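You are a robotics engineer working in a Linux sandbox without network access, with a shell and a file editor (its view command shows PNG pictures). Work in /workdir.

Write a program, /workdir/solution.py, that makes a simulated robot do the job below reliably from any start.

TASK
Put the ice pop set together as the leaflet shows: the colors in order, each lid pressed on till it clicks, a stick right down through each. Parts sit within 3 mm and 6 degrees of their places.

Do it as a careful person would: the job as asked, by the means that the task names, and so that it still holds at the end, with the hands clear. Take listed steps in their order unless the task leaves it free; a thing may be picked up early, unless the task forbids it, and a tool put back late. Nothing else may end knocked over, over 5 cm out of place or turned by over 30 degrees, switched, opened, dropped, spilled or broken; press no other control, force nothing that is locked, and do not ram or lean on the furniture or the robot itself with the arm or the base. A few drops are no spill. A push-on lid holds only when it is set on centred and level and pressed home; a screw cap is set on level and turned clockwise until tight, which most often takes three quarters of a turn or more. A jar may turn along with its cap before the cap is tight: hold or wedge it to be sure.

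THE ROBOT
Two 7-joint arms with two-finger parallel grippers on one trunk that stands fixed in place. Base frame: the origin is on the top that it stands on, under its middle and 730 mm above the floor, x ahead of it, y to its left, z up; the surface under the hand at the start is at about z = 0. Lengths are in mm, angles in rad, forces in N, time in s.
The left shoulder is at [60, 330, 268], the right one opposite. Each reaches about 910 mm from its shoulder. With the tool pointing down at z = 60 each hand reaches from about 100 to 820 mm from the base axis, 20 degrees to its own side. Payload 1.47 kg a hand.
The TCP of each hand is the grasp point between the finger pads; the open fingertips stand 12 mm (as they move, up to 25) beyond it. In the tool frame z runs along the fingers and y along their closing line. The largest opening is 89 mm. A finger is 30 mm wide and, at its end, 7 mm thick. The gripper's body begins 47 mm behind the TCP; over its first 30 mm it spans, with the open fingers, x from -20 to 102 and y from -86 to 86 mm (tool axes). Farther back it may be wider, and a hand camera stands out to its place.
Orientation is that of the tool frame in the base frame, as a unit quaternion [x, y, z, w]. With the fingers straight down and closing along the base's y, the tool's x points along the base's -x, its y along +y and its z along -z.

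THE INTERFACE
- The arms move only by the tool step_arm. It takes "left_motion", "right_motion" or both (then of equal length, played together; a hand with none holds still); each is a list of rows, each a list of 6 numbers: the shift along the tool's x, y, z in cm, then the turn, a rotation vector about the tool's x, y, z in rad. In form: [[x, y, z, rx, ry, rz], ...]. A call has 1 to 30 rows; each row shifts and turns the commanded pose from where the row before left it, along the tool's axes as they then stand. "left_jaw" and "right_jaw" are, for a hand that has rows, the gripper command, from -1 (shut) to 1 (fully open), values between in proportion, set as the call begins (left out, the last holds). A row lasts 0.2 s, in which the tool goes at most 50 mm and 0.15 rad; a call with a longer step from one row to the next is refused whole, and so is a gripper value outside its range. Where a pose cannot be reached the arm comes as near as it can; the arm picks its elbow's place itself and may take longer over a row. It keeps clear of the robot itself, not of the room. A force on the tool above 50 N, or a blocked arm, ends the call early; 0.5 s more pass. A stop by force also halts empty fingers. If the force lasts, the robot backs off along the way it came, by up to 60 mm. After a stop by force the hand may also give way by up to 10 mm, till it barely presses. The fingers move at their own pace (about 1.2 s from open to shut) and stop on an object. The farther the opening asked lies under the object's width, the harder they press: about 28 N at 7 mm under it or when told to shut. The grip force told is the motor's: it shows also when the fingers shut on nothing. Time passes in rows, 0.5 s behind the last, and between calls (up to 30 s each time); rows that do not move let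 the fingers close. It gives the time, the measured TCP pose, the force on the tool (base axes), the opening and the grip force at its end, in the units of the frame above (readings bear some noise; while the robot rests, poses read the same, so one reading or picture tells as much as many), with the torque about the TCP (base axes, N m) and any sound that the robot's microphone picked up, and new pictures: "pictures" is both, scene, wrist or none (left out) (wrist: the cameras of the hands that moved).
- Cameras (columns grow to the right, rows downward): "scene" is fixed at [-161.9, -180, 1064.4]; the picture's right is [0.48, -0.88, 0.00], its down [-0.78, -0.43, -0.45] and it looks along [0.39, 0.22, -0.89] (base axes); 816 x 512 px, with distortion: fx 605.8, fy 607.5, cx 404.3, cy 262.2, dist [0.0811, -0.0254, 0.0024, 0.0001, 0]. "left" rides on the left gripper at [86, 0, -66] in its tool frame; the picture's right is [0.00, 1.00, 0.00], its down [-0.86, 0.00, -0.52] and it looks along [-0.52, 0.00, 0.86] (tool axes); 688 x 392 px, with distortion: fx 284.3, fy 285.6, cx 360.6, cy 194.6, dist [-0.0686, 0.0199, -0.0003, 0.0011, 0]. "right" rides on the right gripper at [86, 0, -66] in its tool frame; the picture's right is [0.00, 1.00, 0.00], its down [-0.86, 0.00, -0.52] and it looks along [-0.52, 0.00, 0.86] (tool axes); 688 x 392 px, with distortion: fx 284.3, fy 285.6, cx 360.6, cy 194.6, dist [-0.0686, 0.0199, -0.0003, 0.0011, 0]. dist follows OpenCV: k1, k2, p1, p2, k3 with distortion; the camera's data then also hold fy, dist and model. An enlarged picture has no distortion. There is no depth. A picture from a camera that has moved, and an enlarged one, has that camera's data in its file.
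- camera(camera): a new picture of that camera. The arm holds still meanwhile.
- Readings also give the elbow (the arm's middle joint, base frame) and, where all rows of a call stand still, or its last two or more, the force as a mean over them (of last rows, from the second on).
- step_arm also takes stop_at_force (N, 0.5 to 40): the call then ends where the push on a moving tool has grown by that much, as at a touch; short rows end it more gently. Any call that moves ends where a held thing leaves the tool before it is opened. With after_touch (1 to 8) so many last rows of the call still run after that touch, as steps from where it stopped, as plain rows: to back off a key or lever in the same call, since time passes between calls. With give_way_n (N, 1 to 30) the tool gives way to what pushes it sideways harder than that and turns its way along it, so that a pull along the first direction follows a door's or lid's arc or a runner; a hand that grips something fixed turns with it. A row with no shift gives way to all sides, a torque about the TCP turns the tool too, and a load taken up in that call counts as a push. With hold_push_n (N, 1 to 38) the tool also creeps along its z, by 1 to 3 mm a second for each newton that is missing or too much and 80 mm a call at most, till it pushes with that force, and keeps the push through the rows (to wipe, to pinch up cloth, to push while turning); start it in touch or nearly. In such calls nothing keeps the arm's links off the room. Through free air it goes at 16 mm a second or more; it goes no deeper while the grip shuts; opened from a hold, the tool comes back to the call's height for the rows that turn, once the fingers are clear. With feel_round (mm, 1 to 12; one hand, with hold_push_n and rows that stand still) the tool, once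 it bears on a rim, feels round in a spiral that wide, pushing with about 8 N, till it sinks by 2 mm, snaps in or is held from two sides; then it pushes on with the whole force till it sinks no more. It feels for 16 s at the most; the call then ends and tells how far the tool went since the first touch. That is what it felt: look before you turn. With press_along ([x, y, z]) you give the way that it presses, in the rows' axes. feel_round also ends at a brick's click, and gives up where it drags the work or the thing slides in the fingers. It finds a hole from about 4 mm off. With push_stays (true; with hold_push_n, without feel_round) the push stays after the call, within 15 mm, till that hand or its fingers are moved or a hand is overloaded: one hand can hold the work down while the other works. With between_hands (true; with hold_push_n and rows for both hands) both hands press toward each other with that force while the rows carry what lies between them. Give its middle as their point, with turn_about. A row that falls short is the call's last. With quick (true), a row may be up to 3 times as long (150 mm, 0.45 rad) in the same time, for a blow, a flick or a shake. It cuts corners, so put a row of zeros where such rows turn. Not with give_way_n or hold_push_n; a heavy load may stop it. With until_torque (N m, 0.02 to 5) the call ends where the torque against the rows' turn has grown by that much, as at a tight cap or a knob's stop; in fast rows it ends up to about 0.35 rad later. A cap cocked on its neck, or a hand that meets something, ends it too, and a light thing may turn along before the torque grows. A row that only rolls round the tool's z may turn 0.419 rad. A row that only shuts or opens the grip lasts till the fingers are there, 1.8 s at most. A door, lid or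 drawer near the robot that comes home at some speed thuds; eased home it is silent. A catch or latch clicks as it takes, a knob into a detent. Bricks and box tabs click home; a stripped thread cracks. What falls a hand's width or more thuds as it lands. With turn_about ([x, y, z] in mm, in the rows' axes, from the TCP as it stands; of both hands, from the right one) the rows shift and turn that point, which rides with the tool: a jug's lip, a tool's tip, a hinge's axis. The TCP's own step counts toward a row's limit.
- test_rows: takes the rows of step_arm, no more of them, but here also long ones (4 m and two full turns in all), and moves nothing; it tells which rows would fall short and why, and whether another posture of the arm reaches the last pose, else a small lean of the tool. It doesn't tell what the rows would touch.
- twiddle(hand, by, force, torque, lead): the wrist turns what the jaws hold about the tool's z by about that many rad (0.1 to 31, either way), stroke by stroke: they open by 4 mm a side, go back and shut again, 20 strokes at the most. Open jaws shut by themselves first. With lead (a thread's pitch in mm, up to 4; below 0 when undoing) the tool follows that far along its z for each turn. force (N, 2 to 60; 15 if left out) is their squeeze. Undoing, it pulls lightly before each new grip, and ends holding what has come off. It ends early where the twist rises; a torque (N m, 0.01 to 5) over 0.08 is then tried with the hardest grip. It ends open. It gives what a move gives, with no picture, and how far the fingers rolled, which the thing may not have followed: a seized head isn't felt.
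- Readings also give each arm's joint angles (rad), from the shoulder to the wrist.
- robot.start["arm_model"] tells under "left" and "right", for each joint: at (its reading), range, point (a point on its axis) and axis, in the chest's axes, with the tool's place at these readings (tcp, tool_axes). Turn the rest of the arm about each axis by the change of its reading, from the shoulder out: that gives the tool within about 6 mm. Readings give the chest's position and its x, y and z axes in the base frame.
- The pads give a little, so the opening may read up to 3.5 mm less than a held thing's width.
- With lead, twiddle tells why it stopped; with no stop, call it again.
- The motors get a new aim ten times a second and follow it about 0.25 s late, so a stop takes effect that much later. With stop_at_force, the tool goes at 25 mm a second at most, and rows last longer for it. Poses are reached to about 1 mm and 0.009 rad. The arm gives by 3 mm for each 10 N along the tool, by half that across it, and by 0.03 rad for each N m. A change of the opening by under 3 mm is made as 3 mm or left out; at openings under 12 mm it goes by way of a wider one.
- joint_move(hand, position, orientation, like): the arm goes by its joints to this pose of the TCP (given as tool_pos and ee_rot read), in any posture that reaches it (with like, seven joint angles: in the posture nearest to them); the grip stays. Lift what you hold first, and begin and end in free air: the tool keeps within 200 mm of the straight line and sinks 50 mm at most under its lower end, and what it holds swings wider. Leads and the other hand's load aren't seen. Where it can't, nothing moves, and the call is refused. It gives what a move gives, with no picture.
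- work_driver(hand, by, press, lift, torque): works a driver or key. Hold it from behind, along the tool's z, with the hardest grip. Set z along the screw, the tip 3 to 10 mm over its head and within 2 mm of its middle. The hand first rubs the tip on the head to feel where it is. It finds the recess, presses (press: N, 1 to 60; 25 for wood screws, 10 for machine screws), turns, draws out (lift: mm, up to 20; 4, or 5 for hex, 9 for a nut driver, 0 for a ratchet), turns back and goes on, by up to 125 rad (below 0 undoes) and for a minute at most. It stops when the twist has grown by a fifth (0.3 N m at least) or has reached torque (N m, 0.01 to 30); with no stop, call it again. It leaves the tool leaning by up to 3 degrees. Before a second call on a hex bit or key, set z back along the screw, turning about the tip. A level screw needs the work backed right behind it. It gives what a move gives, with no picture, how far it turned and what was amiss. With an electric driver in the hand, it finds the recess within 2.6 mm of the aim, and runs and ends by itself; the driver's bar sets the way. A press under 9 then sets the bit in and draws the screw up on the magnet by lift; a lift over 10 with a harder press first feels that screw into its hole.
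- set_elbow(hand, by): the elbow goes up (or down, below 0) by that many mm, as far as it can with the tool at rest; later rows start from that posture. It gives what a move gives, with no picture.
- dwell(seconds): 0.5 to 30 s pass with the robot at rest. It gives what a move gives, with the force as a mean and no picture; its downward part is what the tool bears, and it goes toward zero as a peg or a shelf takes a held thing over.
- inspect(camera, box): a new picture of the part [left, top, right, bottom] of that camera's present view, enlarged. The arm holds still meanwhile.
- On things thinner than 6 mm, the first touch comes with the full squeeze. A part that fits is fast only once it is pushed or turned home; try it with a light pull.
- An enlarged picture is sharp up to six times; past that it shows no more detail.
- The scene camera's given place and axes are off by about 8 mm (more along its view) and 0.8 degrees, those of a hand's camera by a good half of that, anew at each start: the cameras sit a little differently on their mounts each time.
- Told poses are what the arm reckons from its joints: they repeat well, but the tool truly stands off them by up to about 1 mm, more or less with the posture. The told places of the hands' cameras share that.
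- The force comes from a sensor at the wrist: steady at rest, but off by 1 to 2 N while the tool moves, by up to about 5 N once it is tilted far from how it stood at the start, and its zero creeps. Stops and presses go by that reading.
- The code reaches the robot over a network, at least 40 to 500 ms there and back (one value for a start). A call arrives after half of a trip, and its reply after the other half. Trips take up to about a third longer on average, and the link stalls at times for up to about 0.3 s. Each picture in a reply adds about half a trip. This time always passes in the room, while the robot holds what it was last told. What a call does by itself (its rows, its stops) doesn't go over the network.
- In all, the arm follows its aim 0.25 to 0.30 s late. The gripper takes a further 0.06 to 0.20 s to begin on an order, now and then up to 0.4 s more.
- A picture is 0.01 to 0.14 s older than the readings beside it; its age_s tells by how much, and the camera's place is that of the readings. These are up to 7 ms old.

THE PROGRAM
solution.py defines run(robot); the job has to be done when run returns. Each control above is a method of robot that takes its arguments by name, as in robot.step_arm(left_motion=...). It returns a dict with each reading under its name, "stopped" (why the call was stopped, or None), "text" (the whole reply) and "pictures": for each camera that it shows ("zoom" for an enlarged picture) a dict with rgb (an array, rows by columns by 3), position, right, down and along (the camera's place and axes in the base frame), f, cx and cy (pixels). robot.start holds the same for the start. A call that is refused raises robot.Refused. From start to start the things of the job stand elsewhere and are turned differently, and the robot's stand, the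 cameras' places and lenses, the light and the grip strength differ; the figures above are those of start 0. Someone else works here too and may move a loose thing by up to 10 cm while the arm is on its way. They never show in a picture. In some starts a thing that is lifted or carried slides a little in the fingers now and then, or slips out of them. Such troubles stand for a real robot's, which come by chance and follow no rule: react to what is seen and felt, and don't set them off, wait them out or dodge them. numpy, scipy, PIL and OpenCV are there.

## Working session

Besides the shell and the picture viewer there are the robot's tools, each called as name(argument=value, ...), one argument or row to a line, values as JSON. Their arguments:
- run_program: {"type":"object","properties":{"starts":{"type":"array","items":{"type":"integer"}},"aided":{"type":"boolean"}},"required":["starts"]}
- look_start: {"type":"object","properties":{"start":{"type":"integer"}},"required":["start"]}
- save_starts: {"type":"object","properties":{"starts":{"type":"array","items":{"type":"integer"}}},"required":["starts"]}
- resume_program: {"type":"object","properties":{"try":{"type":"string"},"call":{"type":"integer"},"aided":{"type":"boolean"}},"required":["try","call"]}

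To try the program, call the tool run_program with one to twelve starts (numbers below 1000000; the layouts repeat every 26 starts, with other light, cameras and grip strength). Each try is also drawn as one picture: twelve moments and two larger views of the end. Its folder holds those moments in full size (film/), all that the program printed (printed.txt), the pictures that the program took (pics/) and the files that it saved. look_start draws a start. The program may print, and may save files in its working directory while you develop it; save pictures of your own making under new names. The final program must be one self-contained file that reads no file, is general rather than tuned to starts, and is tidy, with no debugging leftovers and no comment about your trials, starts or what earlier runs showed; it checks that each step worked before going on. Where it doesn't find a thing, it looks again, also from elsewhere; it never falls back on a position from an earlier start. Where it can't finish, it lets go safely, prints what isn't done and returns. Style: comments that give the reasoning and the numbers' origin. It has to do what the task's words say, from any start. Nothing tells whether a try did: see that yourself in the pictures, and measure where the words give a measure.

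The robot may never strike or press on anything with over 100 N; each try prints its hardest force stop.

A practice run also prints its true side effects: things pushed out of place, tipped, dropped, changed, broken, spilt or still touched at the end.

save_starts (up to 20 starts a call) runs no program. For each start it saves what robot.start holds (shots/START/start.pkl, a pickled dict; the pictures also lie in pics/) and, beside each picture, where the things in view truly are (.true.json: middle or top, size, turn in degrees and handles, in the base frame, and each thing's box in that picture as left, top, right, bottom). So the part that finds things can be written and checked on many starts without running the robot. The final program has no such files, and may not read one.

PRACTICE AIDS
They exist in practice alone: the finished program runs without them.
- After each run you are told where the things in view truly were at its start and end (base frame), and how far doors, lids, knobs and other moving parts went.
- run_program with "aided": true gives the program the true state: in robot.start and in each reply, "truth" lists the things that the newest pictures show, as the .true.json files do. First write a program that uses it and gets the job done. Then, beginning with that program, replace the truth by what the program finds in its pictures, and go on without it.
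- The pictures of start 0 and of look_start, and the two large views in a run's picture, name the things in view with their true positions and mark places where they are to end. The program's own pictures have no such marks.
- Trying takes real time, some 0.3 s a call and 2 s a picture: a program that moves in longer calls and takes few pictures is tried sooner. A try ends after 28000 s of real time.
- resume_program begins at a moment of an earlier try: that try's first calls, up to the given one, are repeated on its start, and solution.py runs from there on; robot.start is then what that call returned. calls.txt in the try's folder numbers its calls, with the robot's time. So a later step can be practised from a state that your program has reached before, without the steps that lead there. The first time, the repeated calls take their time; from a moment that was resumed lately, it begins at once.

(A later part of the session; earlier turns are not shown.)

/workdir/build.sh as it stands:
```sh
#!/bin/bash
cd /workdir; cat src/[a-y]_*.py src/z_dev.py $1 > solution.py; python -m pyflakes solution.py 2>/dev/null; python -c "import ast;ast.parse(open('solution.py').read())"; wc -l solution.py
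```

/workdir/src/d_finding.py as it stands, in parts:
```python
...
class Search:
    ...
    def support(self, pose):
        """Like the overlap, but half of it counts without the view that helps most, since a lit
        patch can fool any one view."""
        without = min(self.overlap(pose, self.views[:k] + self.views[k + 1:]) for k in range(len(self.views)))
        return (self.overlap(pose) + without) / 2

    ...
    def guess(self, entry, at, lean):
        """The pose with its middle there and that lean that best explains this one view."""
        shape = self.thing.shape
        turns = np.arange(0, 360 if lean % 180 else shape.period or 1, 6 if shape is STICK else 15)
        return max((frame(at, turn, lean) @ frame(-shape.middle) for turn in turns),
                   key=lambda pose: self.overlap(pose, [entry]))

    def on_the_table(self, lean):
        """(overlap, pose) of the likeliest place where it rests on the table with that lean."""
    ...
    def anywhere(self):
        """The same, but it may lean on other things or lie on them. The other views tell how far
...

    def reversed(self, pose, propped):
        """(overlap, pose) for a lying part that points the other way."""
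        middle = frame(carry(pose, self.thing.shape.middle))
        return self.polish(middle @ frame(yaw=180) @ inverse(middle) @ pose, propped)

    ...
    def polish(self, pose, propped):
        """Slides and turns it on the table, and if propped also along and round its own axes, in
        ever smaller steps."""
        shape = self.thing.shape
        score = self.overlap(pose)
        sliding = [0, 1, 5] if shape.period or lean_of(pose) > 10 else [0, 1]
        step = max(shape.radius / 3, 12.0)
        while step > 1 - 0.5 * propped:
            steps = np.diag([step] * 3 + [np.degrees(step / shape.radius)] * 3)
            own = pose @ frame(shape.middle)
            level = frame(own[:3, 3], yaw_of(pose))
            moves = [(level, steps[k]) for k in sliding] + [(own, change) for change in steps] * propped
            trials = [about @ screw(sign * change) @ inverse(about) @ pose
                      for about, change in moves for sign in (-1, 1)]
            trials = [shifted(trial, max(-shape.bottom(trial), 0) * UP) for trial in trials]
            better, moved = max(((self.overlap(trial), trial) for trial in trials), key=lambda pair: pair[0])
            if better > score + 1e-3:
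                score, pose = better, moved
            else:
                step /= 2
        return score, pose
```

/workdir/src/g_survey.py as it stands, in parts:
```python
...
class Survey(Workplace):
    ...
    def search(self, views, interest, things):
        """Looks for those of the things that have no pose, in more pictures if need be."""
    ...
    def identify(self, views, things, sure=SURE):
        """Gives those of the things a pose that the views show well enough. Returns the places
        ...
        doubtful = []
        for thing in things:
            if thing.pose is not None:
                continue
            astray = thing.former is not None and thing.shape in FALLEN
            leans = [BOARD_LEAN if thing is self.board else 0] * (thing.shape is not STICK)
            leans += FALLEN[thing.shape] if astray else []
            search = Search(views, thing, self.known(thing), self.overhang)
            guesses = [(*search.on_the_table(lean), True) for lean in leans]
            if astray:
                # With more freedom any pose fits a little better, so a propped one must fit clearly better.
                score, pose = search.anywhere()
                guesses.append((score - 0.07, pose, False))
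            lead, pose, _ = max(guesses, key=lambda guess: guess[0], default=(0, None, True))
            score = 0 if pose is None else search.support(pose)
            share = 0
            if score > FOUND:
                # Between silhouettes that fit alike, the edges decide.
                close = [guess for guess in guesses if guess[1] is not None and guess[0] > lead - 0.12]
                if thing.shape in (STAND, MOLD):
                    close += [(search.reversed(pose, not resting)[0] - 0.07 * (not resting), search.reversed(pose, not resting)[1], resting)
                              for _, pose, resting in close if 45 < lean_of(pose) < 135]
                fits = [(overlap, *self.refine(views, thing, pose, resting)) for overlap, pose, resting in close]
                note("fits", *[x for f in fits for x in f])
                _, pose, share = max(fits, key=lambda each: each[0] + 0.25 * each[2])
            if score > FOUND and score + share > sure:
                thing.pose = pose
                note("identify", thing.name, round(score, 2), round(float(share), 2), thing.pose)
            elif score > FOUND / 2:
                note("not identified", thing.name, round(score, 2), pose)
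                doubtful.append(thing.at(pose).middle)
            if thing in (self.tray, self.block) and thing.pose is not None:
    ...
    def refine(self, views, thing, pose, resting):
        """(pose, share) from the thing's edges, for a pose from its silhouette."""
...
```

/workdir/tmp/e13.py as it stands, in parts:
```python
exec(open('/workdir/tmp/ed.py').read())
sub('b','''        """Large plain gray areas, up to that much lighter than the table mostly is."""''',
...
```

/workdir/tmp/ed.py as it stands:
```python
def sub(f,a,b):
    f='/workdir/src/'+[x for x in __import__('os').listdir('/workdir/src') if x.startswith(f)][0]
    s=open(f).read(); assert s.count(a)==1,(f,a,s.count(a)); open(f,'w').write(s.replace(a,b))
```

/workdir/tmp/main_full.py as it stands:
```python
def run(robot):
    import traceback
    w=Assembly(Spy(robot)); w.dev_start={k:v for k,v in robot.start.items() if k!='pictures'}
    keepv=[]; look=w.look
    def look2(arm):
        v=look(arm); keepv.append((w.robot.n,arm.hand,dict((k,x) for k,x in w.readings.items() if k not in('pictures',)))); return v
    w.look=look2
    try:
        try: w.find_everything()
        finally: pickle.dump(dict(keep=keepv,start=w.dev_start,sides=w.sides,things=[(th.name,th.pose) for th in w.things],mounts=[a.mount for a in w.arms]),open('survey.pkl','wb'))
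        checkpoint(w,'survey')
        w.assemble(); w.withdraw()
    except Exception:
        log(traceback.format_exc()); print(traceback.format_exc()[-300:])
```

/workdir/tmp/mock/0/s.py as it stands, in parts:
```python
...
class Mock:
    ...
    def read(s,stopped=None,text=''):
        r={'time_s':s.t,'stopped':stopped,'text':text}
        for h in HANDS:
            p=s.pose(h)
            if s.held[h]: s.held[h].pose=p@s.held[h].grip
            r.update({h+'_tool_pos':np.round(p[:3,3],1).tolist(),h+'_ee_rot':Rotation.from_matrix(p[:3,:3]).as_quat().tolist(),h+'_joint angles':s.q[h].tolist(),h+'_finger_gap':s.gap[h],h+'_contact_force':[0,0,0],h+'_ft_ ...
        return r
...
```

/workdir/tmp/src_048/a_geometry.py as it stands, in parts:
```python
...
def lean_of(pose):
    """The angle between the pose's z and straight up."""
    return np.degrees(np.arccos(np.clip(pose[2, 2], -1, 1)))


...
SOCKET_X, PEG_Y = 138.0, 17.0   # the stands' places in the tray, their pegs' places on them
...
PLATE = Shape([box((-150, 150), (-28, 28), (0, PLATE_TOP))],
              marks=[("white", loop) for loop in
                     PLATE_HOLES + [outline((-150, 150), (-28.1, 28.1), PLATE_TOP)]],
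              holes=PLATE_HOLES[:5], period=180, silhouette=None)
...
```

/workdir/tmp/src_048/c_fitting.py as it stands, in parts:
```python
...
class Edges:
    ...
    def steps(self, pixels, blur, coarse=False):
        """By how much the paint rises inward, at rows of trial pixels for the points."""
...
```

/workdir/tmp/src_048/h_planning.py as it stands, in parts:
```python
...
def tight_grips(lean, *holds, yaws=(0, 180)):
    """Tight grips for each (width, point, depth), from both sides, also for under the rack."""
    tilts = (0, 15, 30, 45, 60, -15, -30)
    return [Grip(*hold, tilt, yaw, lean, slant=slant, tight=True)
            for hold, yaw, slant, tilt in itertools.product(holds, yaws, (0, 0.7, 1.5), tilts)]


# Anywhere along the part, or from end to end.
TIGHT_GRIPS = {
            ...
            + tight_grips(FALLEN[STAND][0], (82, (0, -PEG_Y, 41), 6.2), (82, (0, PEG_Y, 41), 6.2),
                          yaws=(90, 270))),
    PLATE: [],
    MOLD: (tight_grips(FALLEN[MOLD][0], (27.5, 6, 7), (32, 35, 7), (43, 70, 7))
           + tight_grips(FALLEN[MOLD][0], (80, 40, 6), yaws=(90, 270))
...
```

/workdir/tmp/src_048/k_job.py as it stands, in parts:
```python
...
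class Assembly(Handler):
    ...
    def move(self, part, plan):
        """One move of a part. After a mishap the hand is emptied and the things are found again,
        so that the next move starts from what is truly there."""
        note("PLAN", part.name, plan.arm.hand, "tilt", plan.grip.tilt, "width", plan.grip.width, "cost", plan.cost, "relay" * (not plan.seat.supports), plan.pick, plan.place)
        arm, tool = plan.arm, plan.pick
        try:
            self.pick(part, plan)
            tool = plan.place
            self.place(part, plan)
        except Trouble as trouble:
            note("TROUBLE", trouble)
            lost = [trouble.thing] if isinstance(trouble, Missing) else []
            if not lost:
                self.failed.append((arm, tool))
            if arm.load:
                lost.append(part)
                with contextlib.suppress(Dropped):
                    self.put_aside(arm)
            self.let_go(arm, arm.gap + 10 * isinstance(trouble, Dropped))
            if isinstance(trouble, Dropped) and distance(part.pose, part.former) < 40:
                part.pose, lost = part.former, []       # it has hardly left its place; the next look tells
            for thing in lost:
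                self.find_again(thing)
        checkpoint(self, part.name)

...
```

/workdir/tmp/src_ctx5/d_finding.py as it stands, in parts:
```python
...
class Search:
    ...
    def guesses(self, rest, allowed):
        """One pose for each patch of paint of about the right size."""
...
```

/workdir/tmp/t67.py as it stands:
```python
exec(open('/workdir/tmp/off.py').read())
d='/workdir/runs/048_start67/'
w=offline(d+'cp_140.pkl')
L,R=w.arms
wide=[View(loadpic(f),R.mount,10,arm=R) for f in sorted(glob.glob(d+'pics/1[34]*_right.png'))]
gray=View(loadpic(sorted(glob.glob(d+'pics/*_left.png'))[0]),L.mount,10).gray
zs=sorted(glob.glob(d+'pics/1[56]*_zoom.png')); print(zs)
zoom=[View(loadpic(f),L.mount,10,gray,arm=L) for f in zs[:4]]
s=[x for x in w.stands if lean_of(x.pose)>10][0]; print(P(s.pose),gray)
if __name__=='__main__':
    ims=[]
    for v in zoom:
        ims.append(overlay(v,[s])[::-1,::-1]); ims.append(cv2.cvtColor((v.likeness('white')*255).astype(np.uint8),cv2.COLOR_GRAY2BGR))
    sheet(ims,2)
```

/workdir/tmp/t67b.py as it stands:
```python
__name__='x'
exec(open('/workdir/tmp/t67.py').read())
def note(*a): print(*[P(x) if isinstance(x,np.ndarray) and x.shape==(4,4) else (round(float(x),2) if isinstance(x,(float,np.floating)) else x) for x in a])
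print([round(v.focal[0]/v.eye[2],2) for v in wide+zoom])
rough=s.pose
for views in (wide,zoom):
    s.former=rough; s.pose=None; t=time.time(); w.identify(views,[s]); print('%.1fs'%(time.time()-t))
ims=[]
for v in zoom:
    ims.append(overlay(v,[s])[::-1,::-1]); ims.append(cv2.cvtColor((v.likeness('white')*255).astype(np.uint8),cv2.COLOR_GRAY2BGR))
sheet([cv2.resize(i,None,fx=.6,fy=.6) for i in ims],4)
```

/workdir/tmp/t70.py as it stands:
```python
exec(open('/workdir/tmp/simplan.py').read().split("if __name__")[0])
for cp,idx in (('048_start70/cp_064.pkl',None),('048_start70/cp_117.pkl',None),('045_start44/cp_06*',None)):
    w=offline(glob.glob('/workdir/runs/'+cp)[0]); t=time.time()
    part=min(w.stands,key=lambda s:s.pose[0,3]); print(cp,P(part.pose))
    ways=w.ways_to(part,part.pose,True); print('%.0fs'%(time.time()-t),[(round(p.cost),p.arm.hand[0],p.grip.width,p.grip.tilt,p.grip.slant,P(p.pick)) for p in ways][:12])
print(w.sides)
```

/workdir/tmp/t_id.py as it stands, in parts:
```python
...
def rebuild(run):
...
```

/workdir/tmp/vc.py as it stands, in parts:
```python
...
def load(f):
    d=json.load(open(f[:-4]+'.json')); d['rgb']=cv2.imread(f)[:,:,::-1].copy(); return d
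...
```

View /workdir/tmp/a.png

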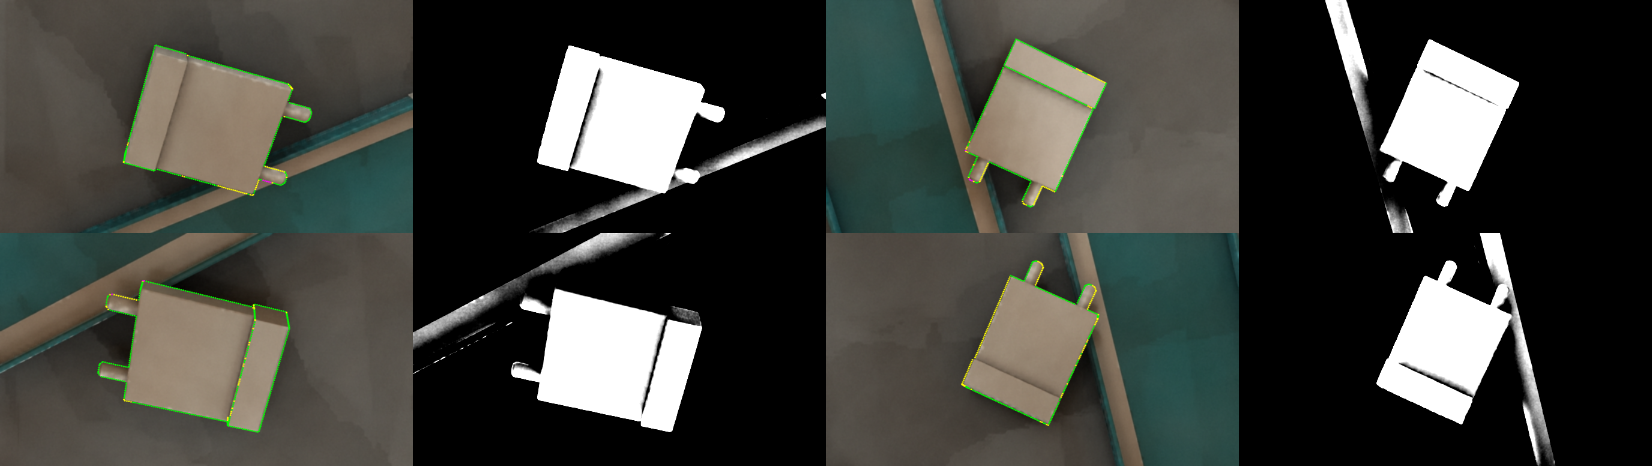

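```bash
cd /workdir && cat > tmp/e14.py <<'E'
exec(open('/workdir/tmp/ed.py').read())
sub('d','''        """Slides and turns it on the table, and if propped also along and round its own axes, in
        ever smaller steps."""''','''        """Slides and turns it on the table, and if propped also along and round its own axes, in
        ever smaller steps. With that freedom any pose fits a little better, which is taken off."""''')
sub('d','''                step /= 2
        return score, pose''','''                step /= 2
        return score - 0.07 * propped, pose''')
sub('g','''            guesses = [(*search.on_the_table(lean), True) for lean in leans]
            if astray:
                # With more freedom any pose fits a little better, so a propped one must fit clearly better.
                score, pose = search.anywhere()
                guesses.append((score - 0.07, pose, False))
            lead, pose, _ = max(guesses, key=lambda guess: guess[0], default=(0, None, True))
            score = 0 if pose is None else search.support(pose)
            share = 0
''','''            guesses = [(*search.on_the_table(lean), False) for lean in leans]
            if astray:
                guesses.append((*search.anywhere(), True))
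            lead, pose, _ = max(guesses, key=lambda guess: guess[0], default=(0, None, False))
            score, share = 0 if pose is None else search.support(pose), 0
''')
sub('g','''                    close += [(search.reversed(pose, not resting)[0] - 0.07 * (not resting), search.reversed(pose, not resting)[1], resting)
                              for _, pose, resting in close if 45 < lean_of(pose) < 135]
                fits = [(overlap, *self.refine(views, thing, pose, resting)) for overlap, pose, resting in close]
''','''                    close += [(*search.end_for_end(pose, propped), propped)
                              for _, pose, propped in close if 45 < lean_of(pose) < 135]
                fits = [(overlap, *self.refine(views, thing, pose, not propped))
                        for overlap, pose, propped in close]
''')
sub('d','def reversed(self, pose, propped):','def end_for_end(self, pose, propped):')
sub('h','''                          yaws=(90, 270))),
    PLATE: [],''','''                          yaws=(90, 270))
            + tight_grips(0, (7, (0, PEG_Y, 76), 6), yaws=range(0, 360, 45))),
    PLATE: [],''')
sub('h','''# Anywhere along the part, or from end to end.''','''# Anywhere along the part, or from end to end; an upright stand by one of its pegs.''')
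E
python tmp/e14.py; python tmp/t67b.py | tail -6; python tmp/t70.py; grep -v '^   #\|fit picture\|vantage\|measure' runs/048_start70/log.txt | cut -c1-240 | sed -n '/CHECKPOINT 64/,$p' | head -40
```

```text
fits 0.79 [229, 81, 11, 55, 86, 180] 0.55 0.74 [228, 79, 17, -145, 85, -21] 0.6 0.84 [191, 25, 19, -127, 85, 176] 0.82 0.78 [191, 24, 24, -130, 83, 173] 0.86
identify stand 0.77 0.82 [191, 25, 19, -127, 85, 176]
6.0s
fits 0.82 [188, 22, 13, 1, 82, -54] 0.89 0.77 [188, 22, 13, 1, 82, -54] 0.89 0.79 [227, 78, 11, 55, 86, 180] 0.39 0.72 [227, 77, 15, -40, 79, 85] 0.4
identify stand 0.8 0.89 [188, 22, 13, 1, 82, -54]
13.7s
048_start70/cp_064.pkl [-42, 90, 0, -165, 0, 0]
2s [(14, 'l', 7, 15, 0, [-42, 105, 98, -30, -15, 180]), (15, 'l', 7, -15, 0, [-42, 105, 98, 150, 15, -180]), (18, 'l', 7, 0, 0, [-46, 107, 95, 105, 0, -180]), (19, 'l', 7, 30, 0, [-47, 107, 99, -30, -30, 180]), (20, 'l', 7, 0, 0, [-46, 107, 95, -30, 0, 180]), (20, 'l', 7, -30, 0, [-47, 107, 99, 150, 30, -180]), (20, 'l', 7, 0, 0, [-46, 107, 95, 150, 0, -180]), (22, 'l', 7, -30, 0, [-39, 74, 99, 150, 30, -180]), (27, 'l', 7, 0, 0, [-46, 107, 95, 15, 0, -180]), (27, 'l', 7, 0, 0, [-46, 107, 95, -165, 0, 180]), (30, 'l', 7, -30, 0, [-47, 107, 99, -165, 30, 180]), (31, 'l', 7, 30, 0, [-47, 107, 99, 15, -30, -180])]
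048_start70/cp_117.pkl [-43, 90, 0, -166, 0, 0]
3s [(15, 'l', 7, -15, 0, [-43, 105, 98, 149, 15, -180]), (15, 'l', 7, 15, 0, [-43, 105, 98, -31, -15, 180]), (17, 'l', 7, 0, 0, [-47, 107, 95, 104, 0, -180]), (19, 'l', 7, 0, 0, [-47, 107, 95, -31, 0, 180]), (19, 'l', 7, 0, 0, [-47, 107, 95, 149, 0, -180]), (19, 'l', 7, -30, 0, [-47, 107, 99, 149, 30, -180]), (20, 'l', 7, 30, 0, [-47, 107, 99, -31, -30, 180]), (21, 'l', 7, -30, 0, [-39, 74, 99, 149, 30, -180]), (27, 'l', 7, 0, 0, [-47, 107, 95, -166, 0, -180]), (27, 'l', 7, -30, 0, [-47, 107, 99, -166, 30, -180]), (27, 'l', 7, 0, 0, [-47, 107, 95, 14, 0, 180]), (28, 'r', 7, -30, 0, [-46, 107, 99, 14, 30, 180])]
045_start44/cp_06* [-43, 93, 0, -166, 0, 0]
3s [(14, 'l', 7, 0, 0, [-47, 109, 95, 104, 0, -180]), (15, 'l', 7, 15, 0, [-43, 107, 98, -31, -15, -180]), (15, 'l', 7, 0, 0, [-47, 109, 95, -31, 0, -180]), (16, 'l', 7, -15, 0, [-43, 107, 98, 149, 15, 180]), (16, 'l', 7, 0, 0, [-47, 109, 95, 149, 0, 180]), (19, 'l', 7, 30, 0, [-48, 110, 99, -31, -30, -180]), (20, 'l', 7, -30, 0, [-48, 110, 99, 149, 30, 180]), (21, 'l', 7, -30, 0, [-39, 77, 99, 149, 30, 180]), (22, 'l', 7, 0, 0, [-47, 109, 95, 14, 0, -180]), (23, 'l', 7, 0, 0, [-47, 109, 95, -166, 0, 180]), (26, 'l', 7, -30, 0, [-48, 109, 99, -166, 30, 180]), (26, 'l', 7, 30, 0, [-48, 109, 99, 14, -30, -180])]
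[(array([0.71, 0.71, 0.  ]), np.float64(599.9190096486548), np.True_), (array([-0.71,  0.71,  0.  ]), np.float64(230.10251389511808), np.True_), (array([-0.71, -0.71,  0.  ]), np.float64(234.74833345084576), np.True_), (array([ 0.71, -0.71,  0.  ]), np.float64(1016.2670904424754), np.True_)]
CHECKPOINT 64 survey t 129.2 cpu 69
PLAN stand right tilt -30 width 56 cost 68.94 relay [-26.8, 94.4, 66.1, 14.7, 30.0, -180.0] [260.0, -224.2, 66.1, 90.0, 30.0, 180.0]
test_rows right hand would fall short: row 1 (row 1: the arm would meet the robot's body; short by 3.0 mm and 0.0 rad; another posture of the arm reaches the la
TROUBLE the right hand cannot get down to the stand
CHECKPOINT 78 stand t 181.2 cpu 75
PLAN stand right tilt -15 width 12 cost 18.87  [43.5, -152.0, 70.0, 41.7, 15.0, -180.0] [476.5, -254.2, 74.0, -136.4, 15.0, 180.0]
test_rows every row is in reach
test_rows every row is in reach
touch stand off [0.74, -0.51, 17.86]
TROUBLE in place the stand does not go into its place
test_rows every row is in reach
touch stand off [0.17, 0.11, 0.27]
placed stand off seat [0.3, 0.4, -0.0, -0.0, 0.0, -0.0] in tray [138.3, 0.4, 4.0, -0.0, 0.0, -0.0]
CHECKPOINT 117 stand t 228.3 cpu 79
Traceback (most recent call last):
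  File "solution.py", line 2522, in run
    w.assemble(); w.withdraw()
    ~~~~~~~~~~^^
  File "solution.py", line 2370, in assemble
    part, plan = self.next_move(to_do)
                 ~~~~~~~~~~~~~~^^^^^^^
  File "solution.py", line 2337, in next_move
    raise Blocked(f"no hand can take the {parts[0].name} to its place")
<run_path>.Blocked: no hand can take the stand to its place
```

```bash
cd /workdir && cat > tmp/e15.py <<'E'
exec(open('/workdir/tmp/ed.py').read())
sub('k','''            if not lost:
                self.failed.append((arm, tool))
''','''            if not isinstance(trouble, Dropped):
                self.failed.append((arm, tool))
''')
E
python tmp/e15.py; cat tmp/t_all.py; ls -d runs/04[5-8]* | tr '\n' ' '; df -h /workdir | tail -1
```

```text
exec(open('tmp/t_id.py').read().split("if __name__")[0])
sc={}
def note(*a):
    if a[0]=='identify': sc.setdefault(a[1],[]).append((a[2],a[3]))
for run in sys.argv[1:]:
  try: w,views,S=rebuild(run)
  except Exception as e: print(run,'ERR',e); continue
  views=views[2:]; w.sides=S['sides']; sc.clear(); t=time.time()
  w.identify(views,w.things); out=[]
  for th in w.things:
    if th.shape is STICK: continue
    if th.pose is None: out.append('%s NONE'%th.name); continue
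    ref=[p for n,p in S['things'] if n==th.name and p is not None]
    if ref:
      p=min(ref,key=lambda p:distance(p,th.pose)); da=abs(wrapped(yaw_of(p)-yaw_of(th.pose),th.shape.period or 1e-3))
      if distance(p,th.pose)>4 or da>5: out.append('%s off %.0f/%.0f'%(th.name,distance(p,th.pose),da))
  print(run[5:],len(views),out,[(n,v) for n,vs in sc.items() for v in vs if v[0]<0.48],'%.0fs'%(time.time()-t),flush=True)
runs/045_start42 runs/045_start43 runs/045_start44 runs/045_start45 runs/045_start46 runs/045_start48 runs/046_start46 runs/047_start52 runs/047_start53 runs/047_start54 runs/047_start55 runs/047_start56 runs/047_start57 runs/047_start58 runs/047_start59 runs/047_start60 runs/047_start61 runs/047_start62 runs/047_start63 runs/048_start64 runs/048_start65 runs/048_start66 runs/048_start67 runs/048_start68 runs/048_start69 runs/048_start70 runs/048_start71 runs/048_start72 runs/048_start73 /dev/vda        252G  5.4G   76G   7% /
```

```bash
cd /workdir && (python tmp/t_all.py runs/048_start6[4-8] runs/047_start5[3-5] > tmp/o1.txt 2>&1 &) ; python tmp/t_all.py runs/048_start69 runs/048_start7* runs/047_start5[7-9] runs/047_start60 > tmp/o2.txt 2>&1; sleep 15; cat tmp/o1.txt tmp/o2.txt; ./build.sh tmp/main_full.py
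```

```text
048_start64 8 [] [] 21s
048_start65 8 [] [] 23s
048_start66 8 [] [('stand', (np.float64(0.45), 0.54))] 22s
048_start67 8 ['orange mold off 759/0'] [('orange mold', (np.float64(0.36), 0.45))] 23s
048_start68 8 [] [] 21s
047_start53 8 [] [] 22s
047_start54 8 [] [] 21s
047_start55 8 [] [] 22s
048_start69 10 [] [('stand', (np.float64(0.44), 0.56))] 25s
048_start70 8 [] [('stand', (np.float64(0.46), 0.71))] 23s
048_start71 8 [] [] 19s
048_start72 10 [] [('stand', (np.float64(0.47), 0.41))] 26s
048_start73 8 [] [] 21s
047_start57 8 [] [] 23s
047_start58 8 [] [('stick block', (np.float64(0.43), 0.43))] 20s
047_start59 8 [] [] 21s
047_start60 8 [] [] 20s
2538 solution.py
```

```bash
cd /workdir && cat tmp/t_id.py | head -30; python - <<'E'
import pickle
L=pickle.load(open('tmp/lay.pkl','rb'))
for t in L[15]: print(t['name'],t['centre'])
E
python - <<'E'
exec(open('tmp/t_id.py').read().split("if __name__")[0])
w,views,S=rebuild('runs/048_start67'); views=views[2:]; w.sides=S['sides']; w.identify(views,w.things)
print([(t.name,None if t.pose is None else t.pose[:2,3].round()) for t in w.molds])
E
```

```text
exec(open('tmp/dev.py').read()+open('src/z_dev.py').read().replace("open('log.txt','w')","sys.stdout"))
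def rebuild(run):
    S=pickle.load(open(run+'/survey.pkl','rb'))
    class R: start=S['start']
    w=Survey(R); views=[]
    for a,m in zip(w.arms,S['mounts']): a.mount=m
    fs=sorted(f for f in glob.glob(run+'/pics/*.png') if f.endswith(('left.png','right.png')) and '/000_' not in f)
    for f,(n,h,rd) in zip(fs,S['keep']):
        w.readings.update(rd); arm=w.arms[h=='right']
        views.append(View(loadpic(f),arm.mount,arm.gap,robot=w.links(arm),arm=arm))
    return w,views,S
def draw_all(w,views,out='/workdir/tmp/a.png',cols=2,mask=True):
    ims=[]
    for v in views:
        im=np.clip(v.rgb*v.gray,0,255).astype(np.uint8)[:,:,::-1].copy()
        for th in v.robot+w.known():
            cs=cv2.findContours(v.silhouette(th),cv2.RETR_EXTERNAL,cv2.CHAIN_APPROX_SIMPLE)[0]; cv2.drawContours(im,cs,-1,(255,100,0) if th.name=='robot' else (0,255,0),1)
        if mask: im[v.likeness('white')>.5,2]=255
        ims.append(im[::-1,::-1])
    sheet(ims,cols,out)
if __name__=='__main__':
  for run in sys.argv[1:]:
    w,views,S=rebuild(run); t=time.time()
    w.sides=find_table(views); print(run,[(round(np.degrees(np.arctan2(n[1],n[0]))),round(p),bool(s)) for n,p,s in w.sides])
    w.identify(views,w.things); print(time.time()-t)
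    draw_all(w,views[:10],mask=False)
drip tray [293.0, 56.0, 9.0]
end stand [165.0, 3.0, 41.0]
end stand [500.0, 355.0, 41.0]
rack plate [434.0, 108.0, 5.0]
red pop mold [161.0, 226.0, 40.0]
wooden stick [466.0, -106.0, 73.0]
orange pop mold [91.0, 456.0, 40.0]
wooden stick [456.0, -141.0, 73.0]
yellow pop mold [369.0, 339.0, 40.0]
wooden stick [446.0, -175.0, 73.0]
green pop mold [296.0, 271.0, 40.0]
wooden stick [436.0, -210.0, 73.0]
purple pop mold [385.0, 469.0, 40.0]
wooden stick [426.0, -244.0, 73.0]
red mold lid [305.0, -221.0, 12.0]
yellow mold lid [329.0, -314.0, 12.0]
fits 0.67 [533.2, 50.1, 0.1, -2.3, 30.0, 0.0] 0.52
identify leaflet 0.63 0.52 [533.2, 50.1, 0.1, -2.3, 30.0, 0.0]
fits 0.84 [293.1, 56.9, -0.0, -84.8, -0.0, 0.0] 0.49
identify tray 0.83 0.49 [293.1, 56.9, -0.0, -84.8, -0.0, 0.0]
fits 0.70 [444.8, -172.2, 0.0, 73.4, 0.0, -0.0] 0.39
identify stick block 0.68 0.39 [444.8, -172.2, 0.0, 73.4, 0.0, -0.0]
fits 0.71 [433.9, 109.0, -0.0, 86.0, 0.0, -0.0] 0.44
identify rack plate 0.70 0.44 [433.9, 109.0, -0.0, 86.0, 0.0, -0.0]
fits 0.84 [163.3, 228.0, -0.0, -0.0, 0.0, 0.0] 0.62
identify red mold 0.83 0.62 [163.3, 228.0, -0.0, -0.0, 0.0, 0.0]
fits 0.46 [93.7, 459.5, -0.0, -0.0, 0.0, 0.0] 0.45
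identify orange mold 0.36 0.45 [93.7, 459.5, -0.0, -0.0, 0.0, 0.0]
fits 0.84 [372.6, 340.1, -0.0, 0.0, -0.0, 0.0] 0.62
identify yellow mold 0.83 0.62 [372.6, 340.1, -0.0, 0.0, -0.0, 0.0]
fits 0.80 [298.8, 272.2, -0.0, 0.0, -0.0, 0.0] 0.62
identify green mold 0.79 0.62 [298.8, 272.2, -0.0, 0.0, -0.0, 0.0]
fits 0.80 [388.6, 470.6, 0.0, -0.0, -0.0, 0.0] 0.59
identify purple mold 0.79 0.59 [388.6, 470.6, 0.0, -0.0, -0.0, 0.0]
fits 0.81 [302.0, -221.0, -0.0, -0.0, -0.0, 0.0] 0.58
identify red lid 0.80 0.58 [302.0, -221.0, -0.0, -0.0, -0.0, 0.0]
fits 0.82 [137.9, -422.0, -0.0, 0.0, 0.0, 0.0] 0.55
identify orange lid 0.80 0.55 [137.9, -422.0, -0.0, 0.0, 0.0, 0.0]
fits 0.81 [327.2, -313.7, -0.0, -0.0, 0.0, 0.0] 0.53
identify yellow lid 0.80 0.53 [327.2, -313.7, -0.0, -0.0, 0.0, 0.0]
fits 0.82 [171.5, -104.9, -0.0, -0.0, -0.0, -0.0] 0.49
identify green lid 0.81 0.49 [171.5, -104.9, -0.0, -0.0, -0.0, -0.0]
fits 0.77 [177.8, -305.8, -0.0, 0.0, -0.0, 0.0] 0.50
identify purple lid 0.76 0.50 [177.8, -305.8, -0.0, 0.0, -0.0, 0.0]
fits 0.81 [503.1, 355.0, 0.0, 25.4, 0.0, 0.0] 0.41
identify stand 0.80 0.41 [503.1, 355.0, 0.0, 25.4, 0.0, 0.0]
fits 0.72 [164.6, 5.0, -0.0, 17.2, 0.0, 0.0] 0.45
identify stand 0.70 0.45 [164.6, 5.0, -0.0, 17.2, 0.0, 0.0]
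[('red mold', array([163., 228.])), ('orange mold', array([ 94., 460.])), ('yellow mold', array([373., 340.])), ('green mold', array([299., 272.])), ('purple mold', array([389., 471.]))]
```

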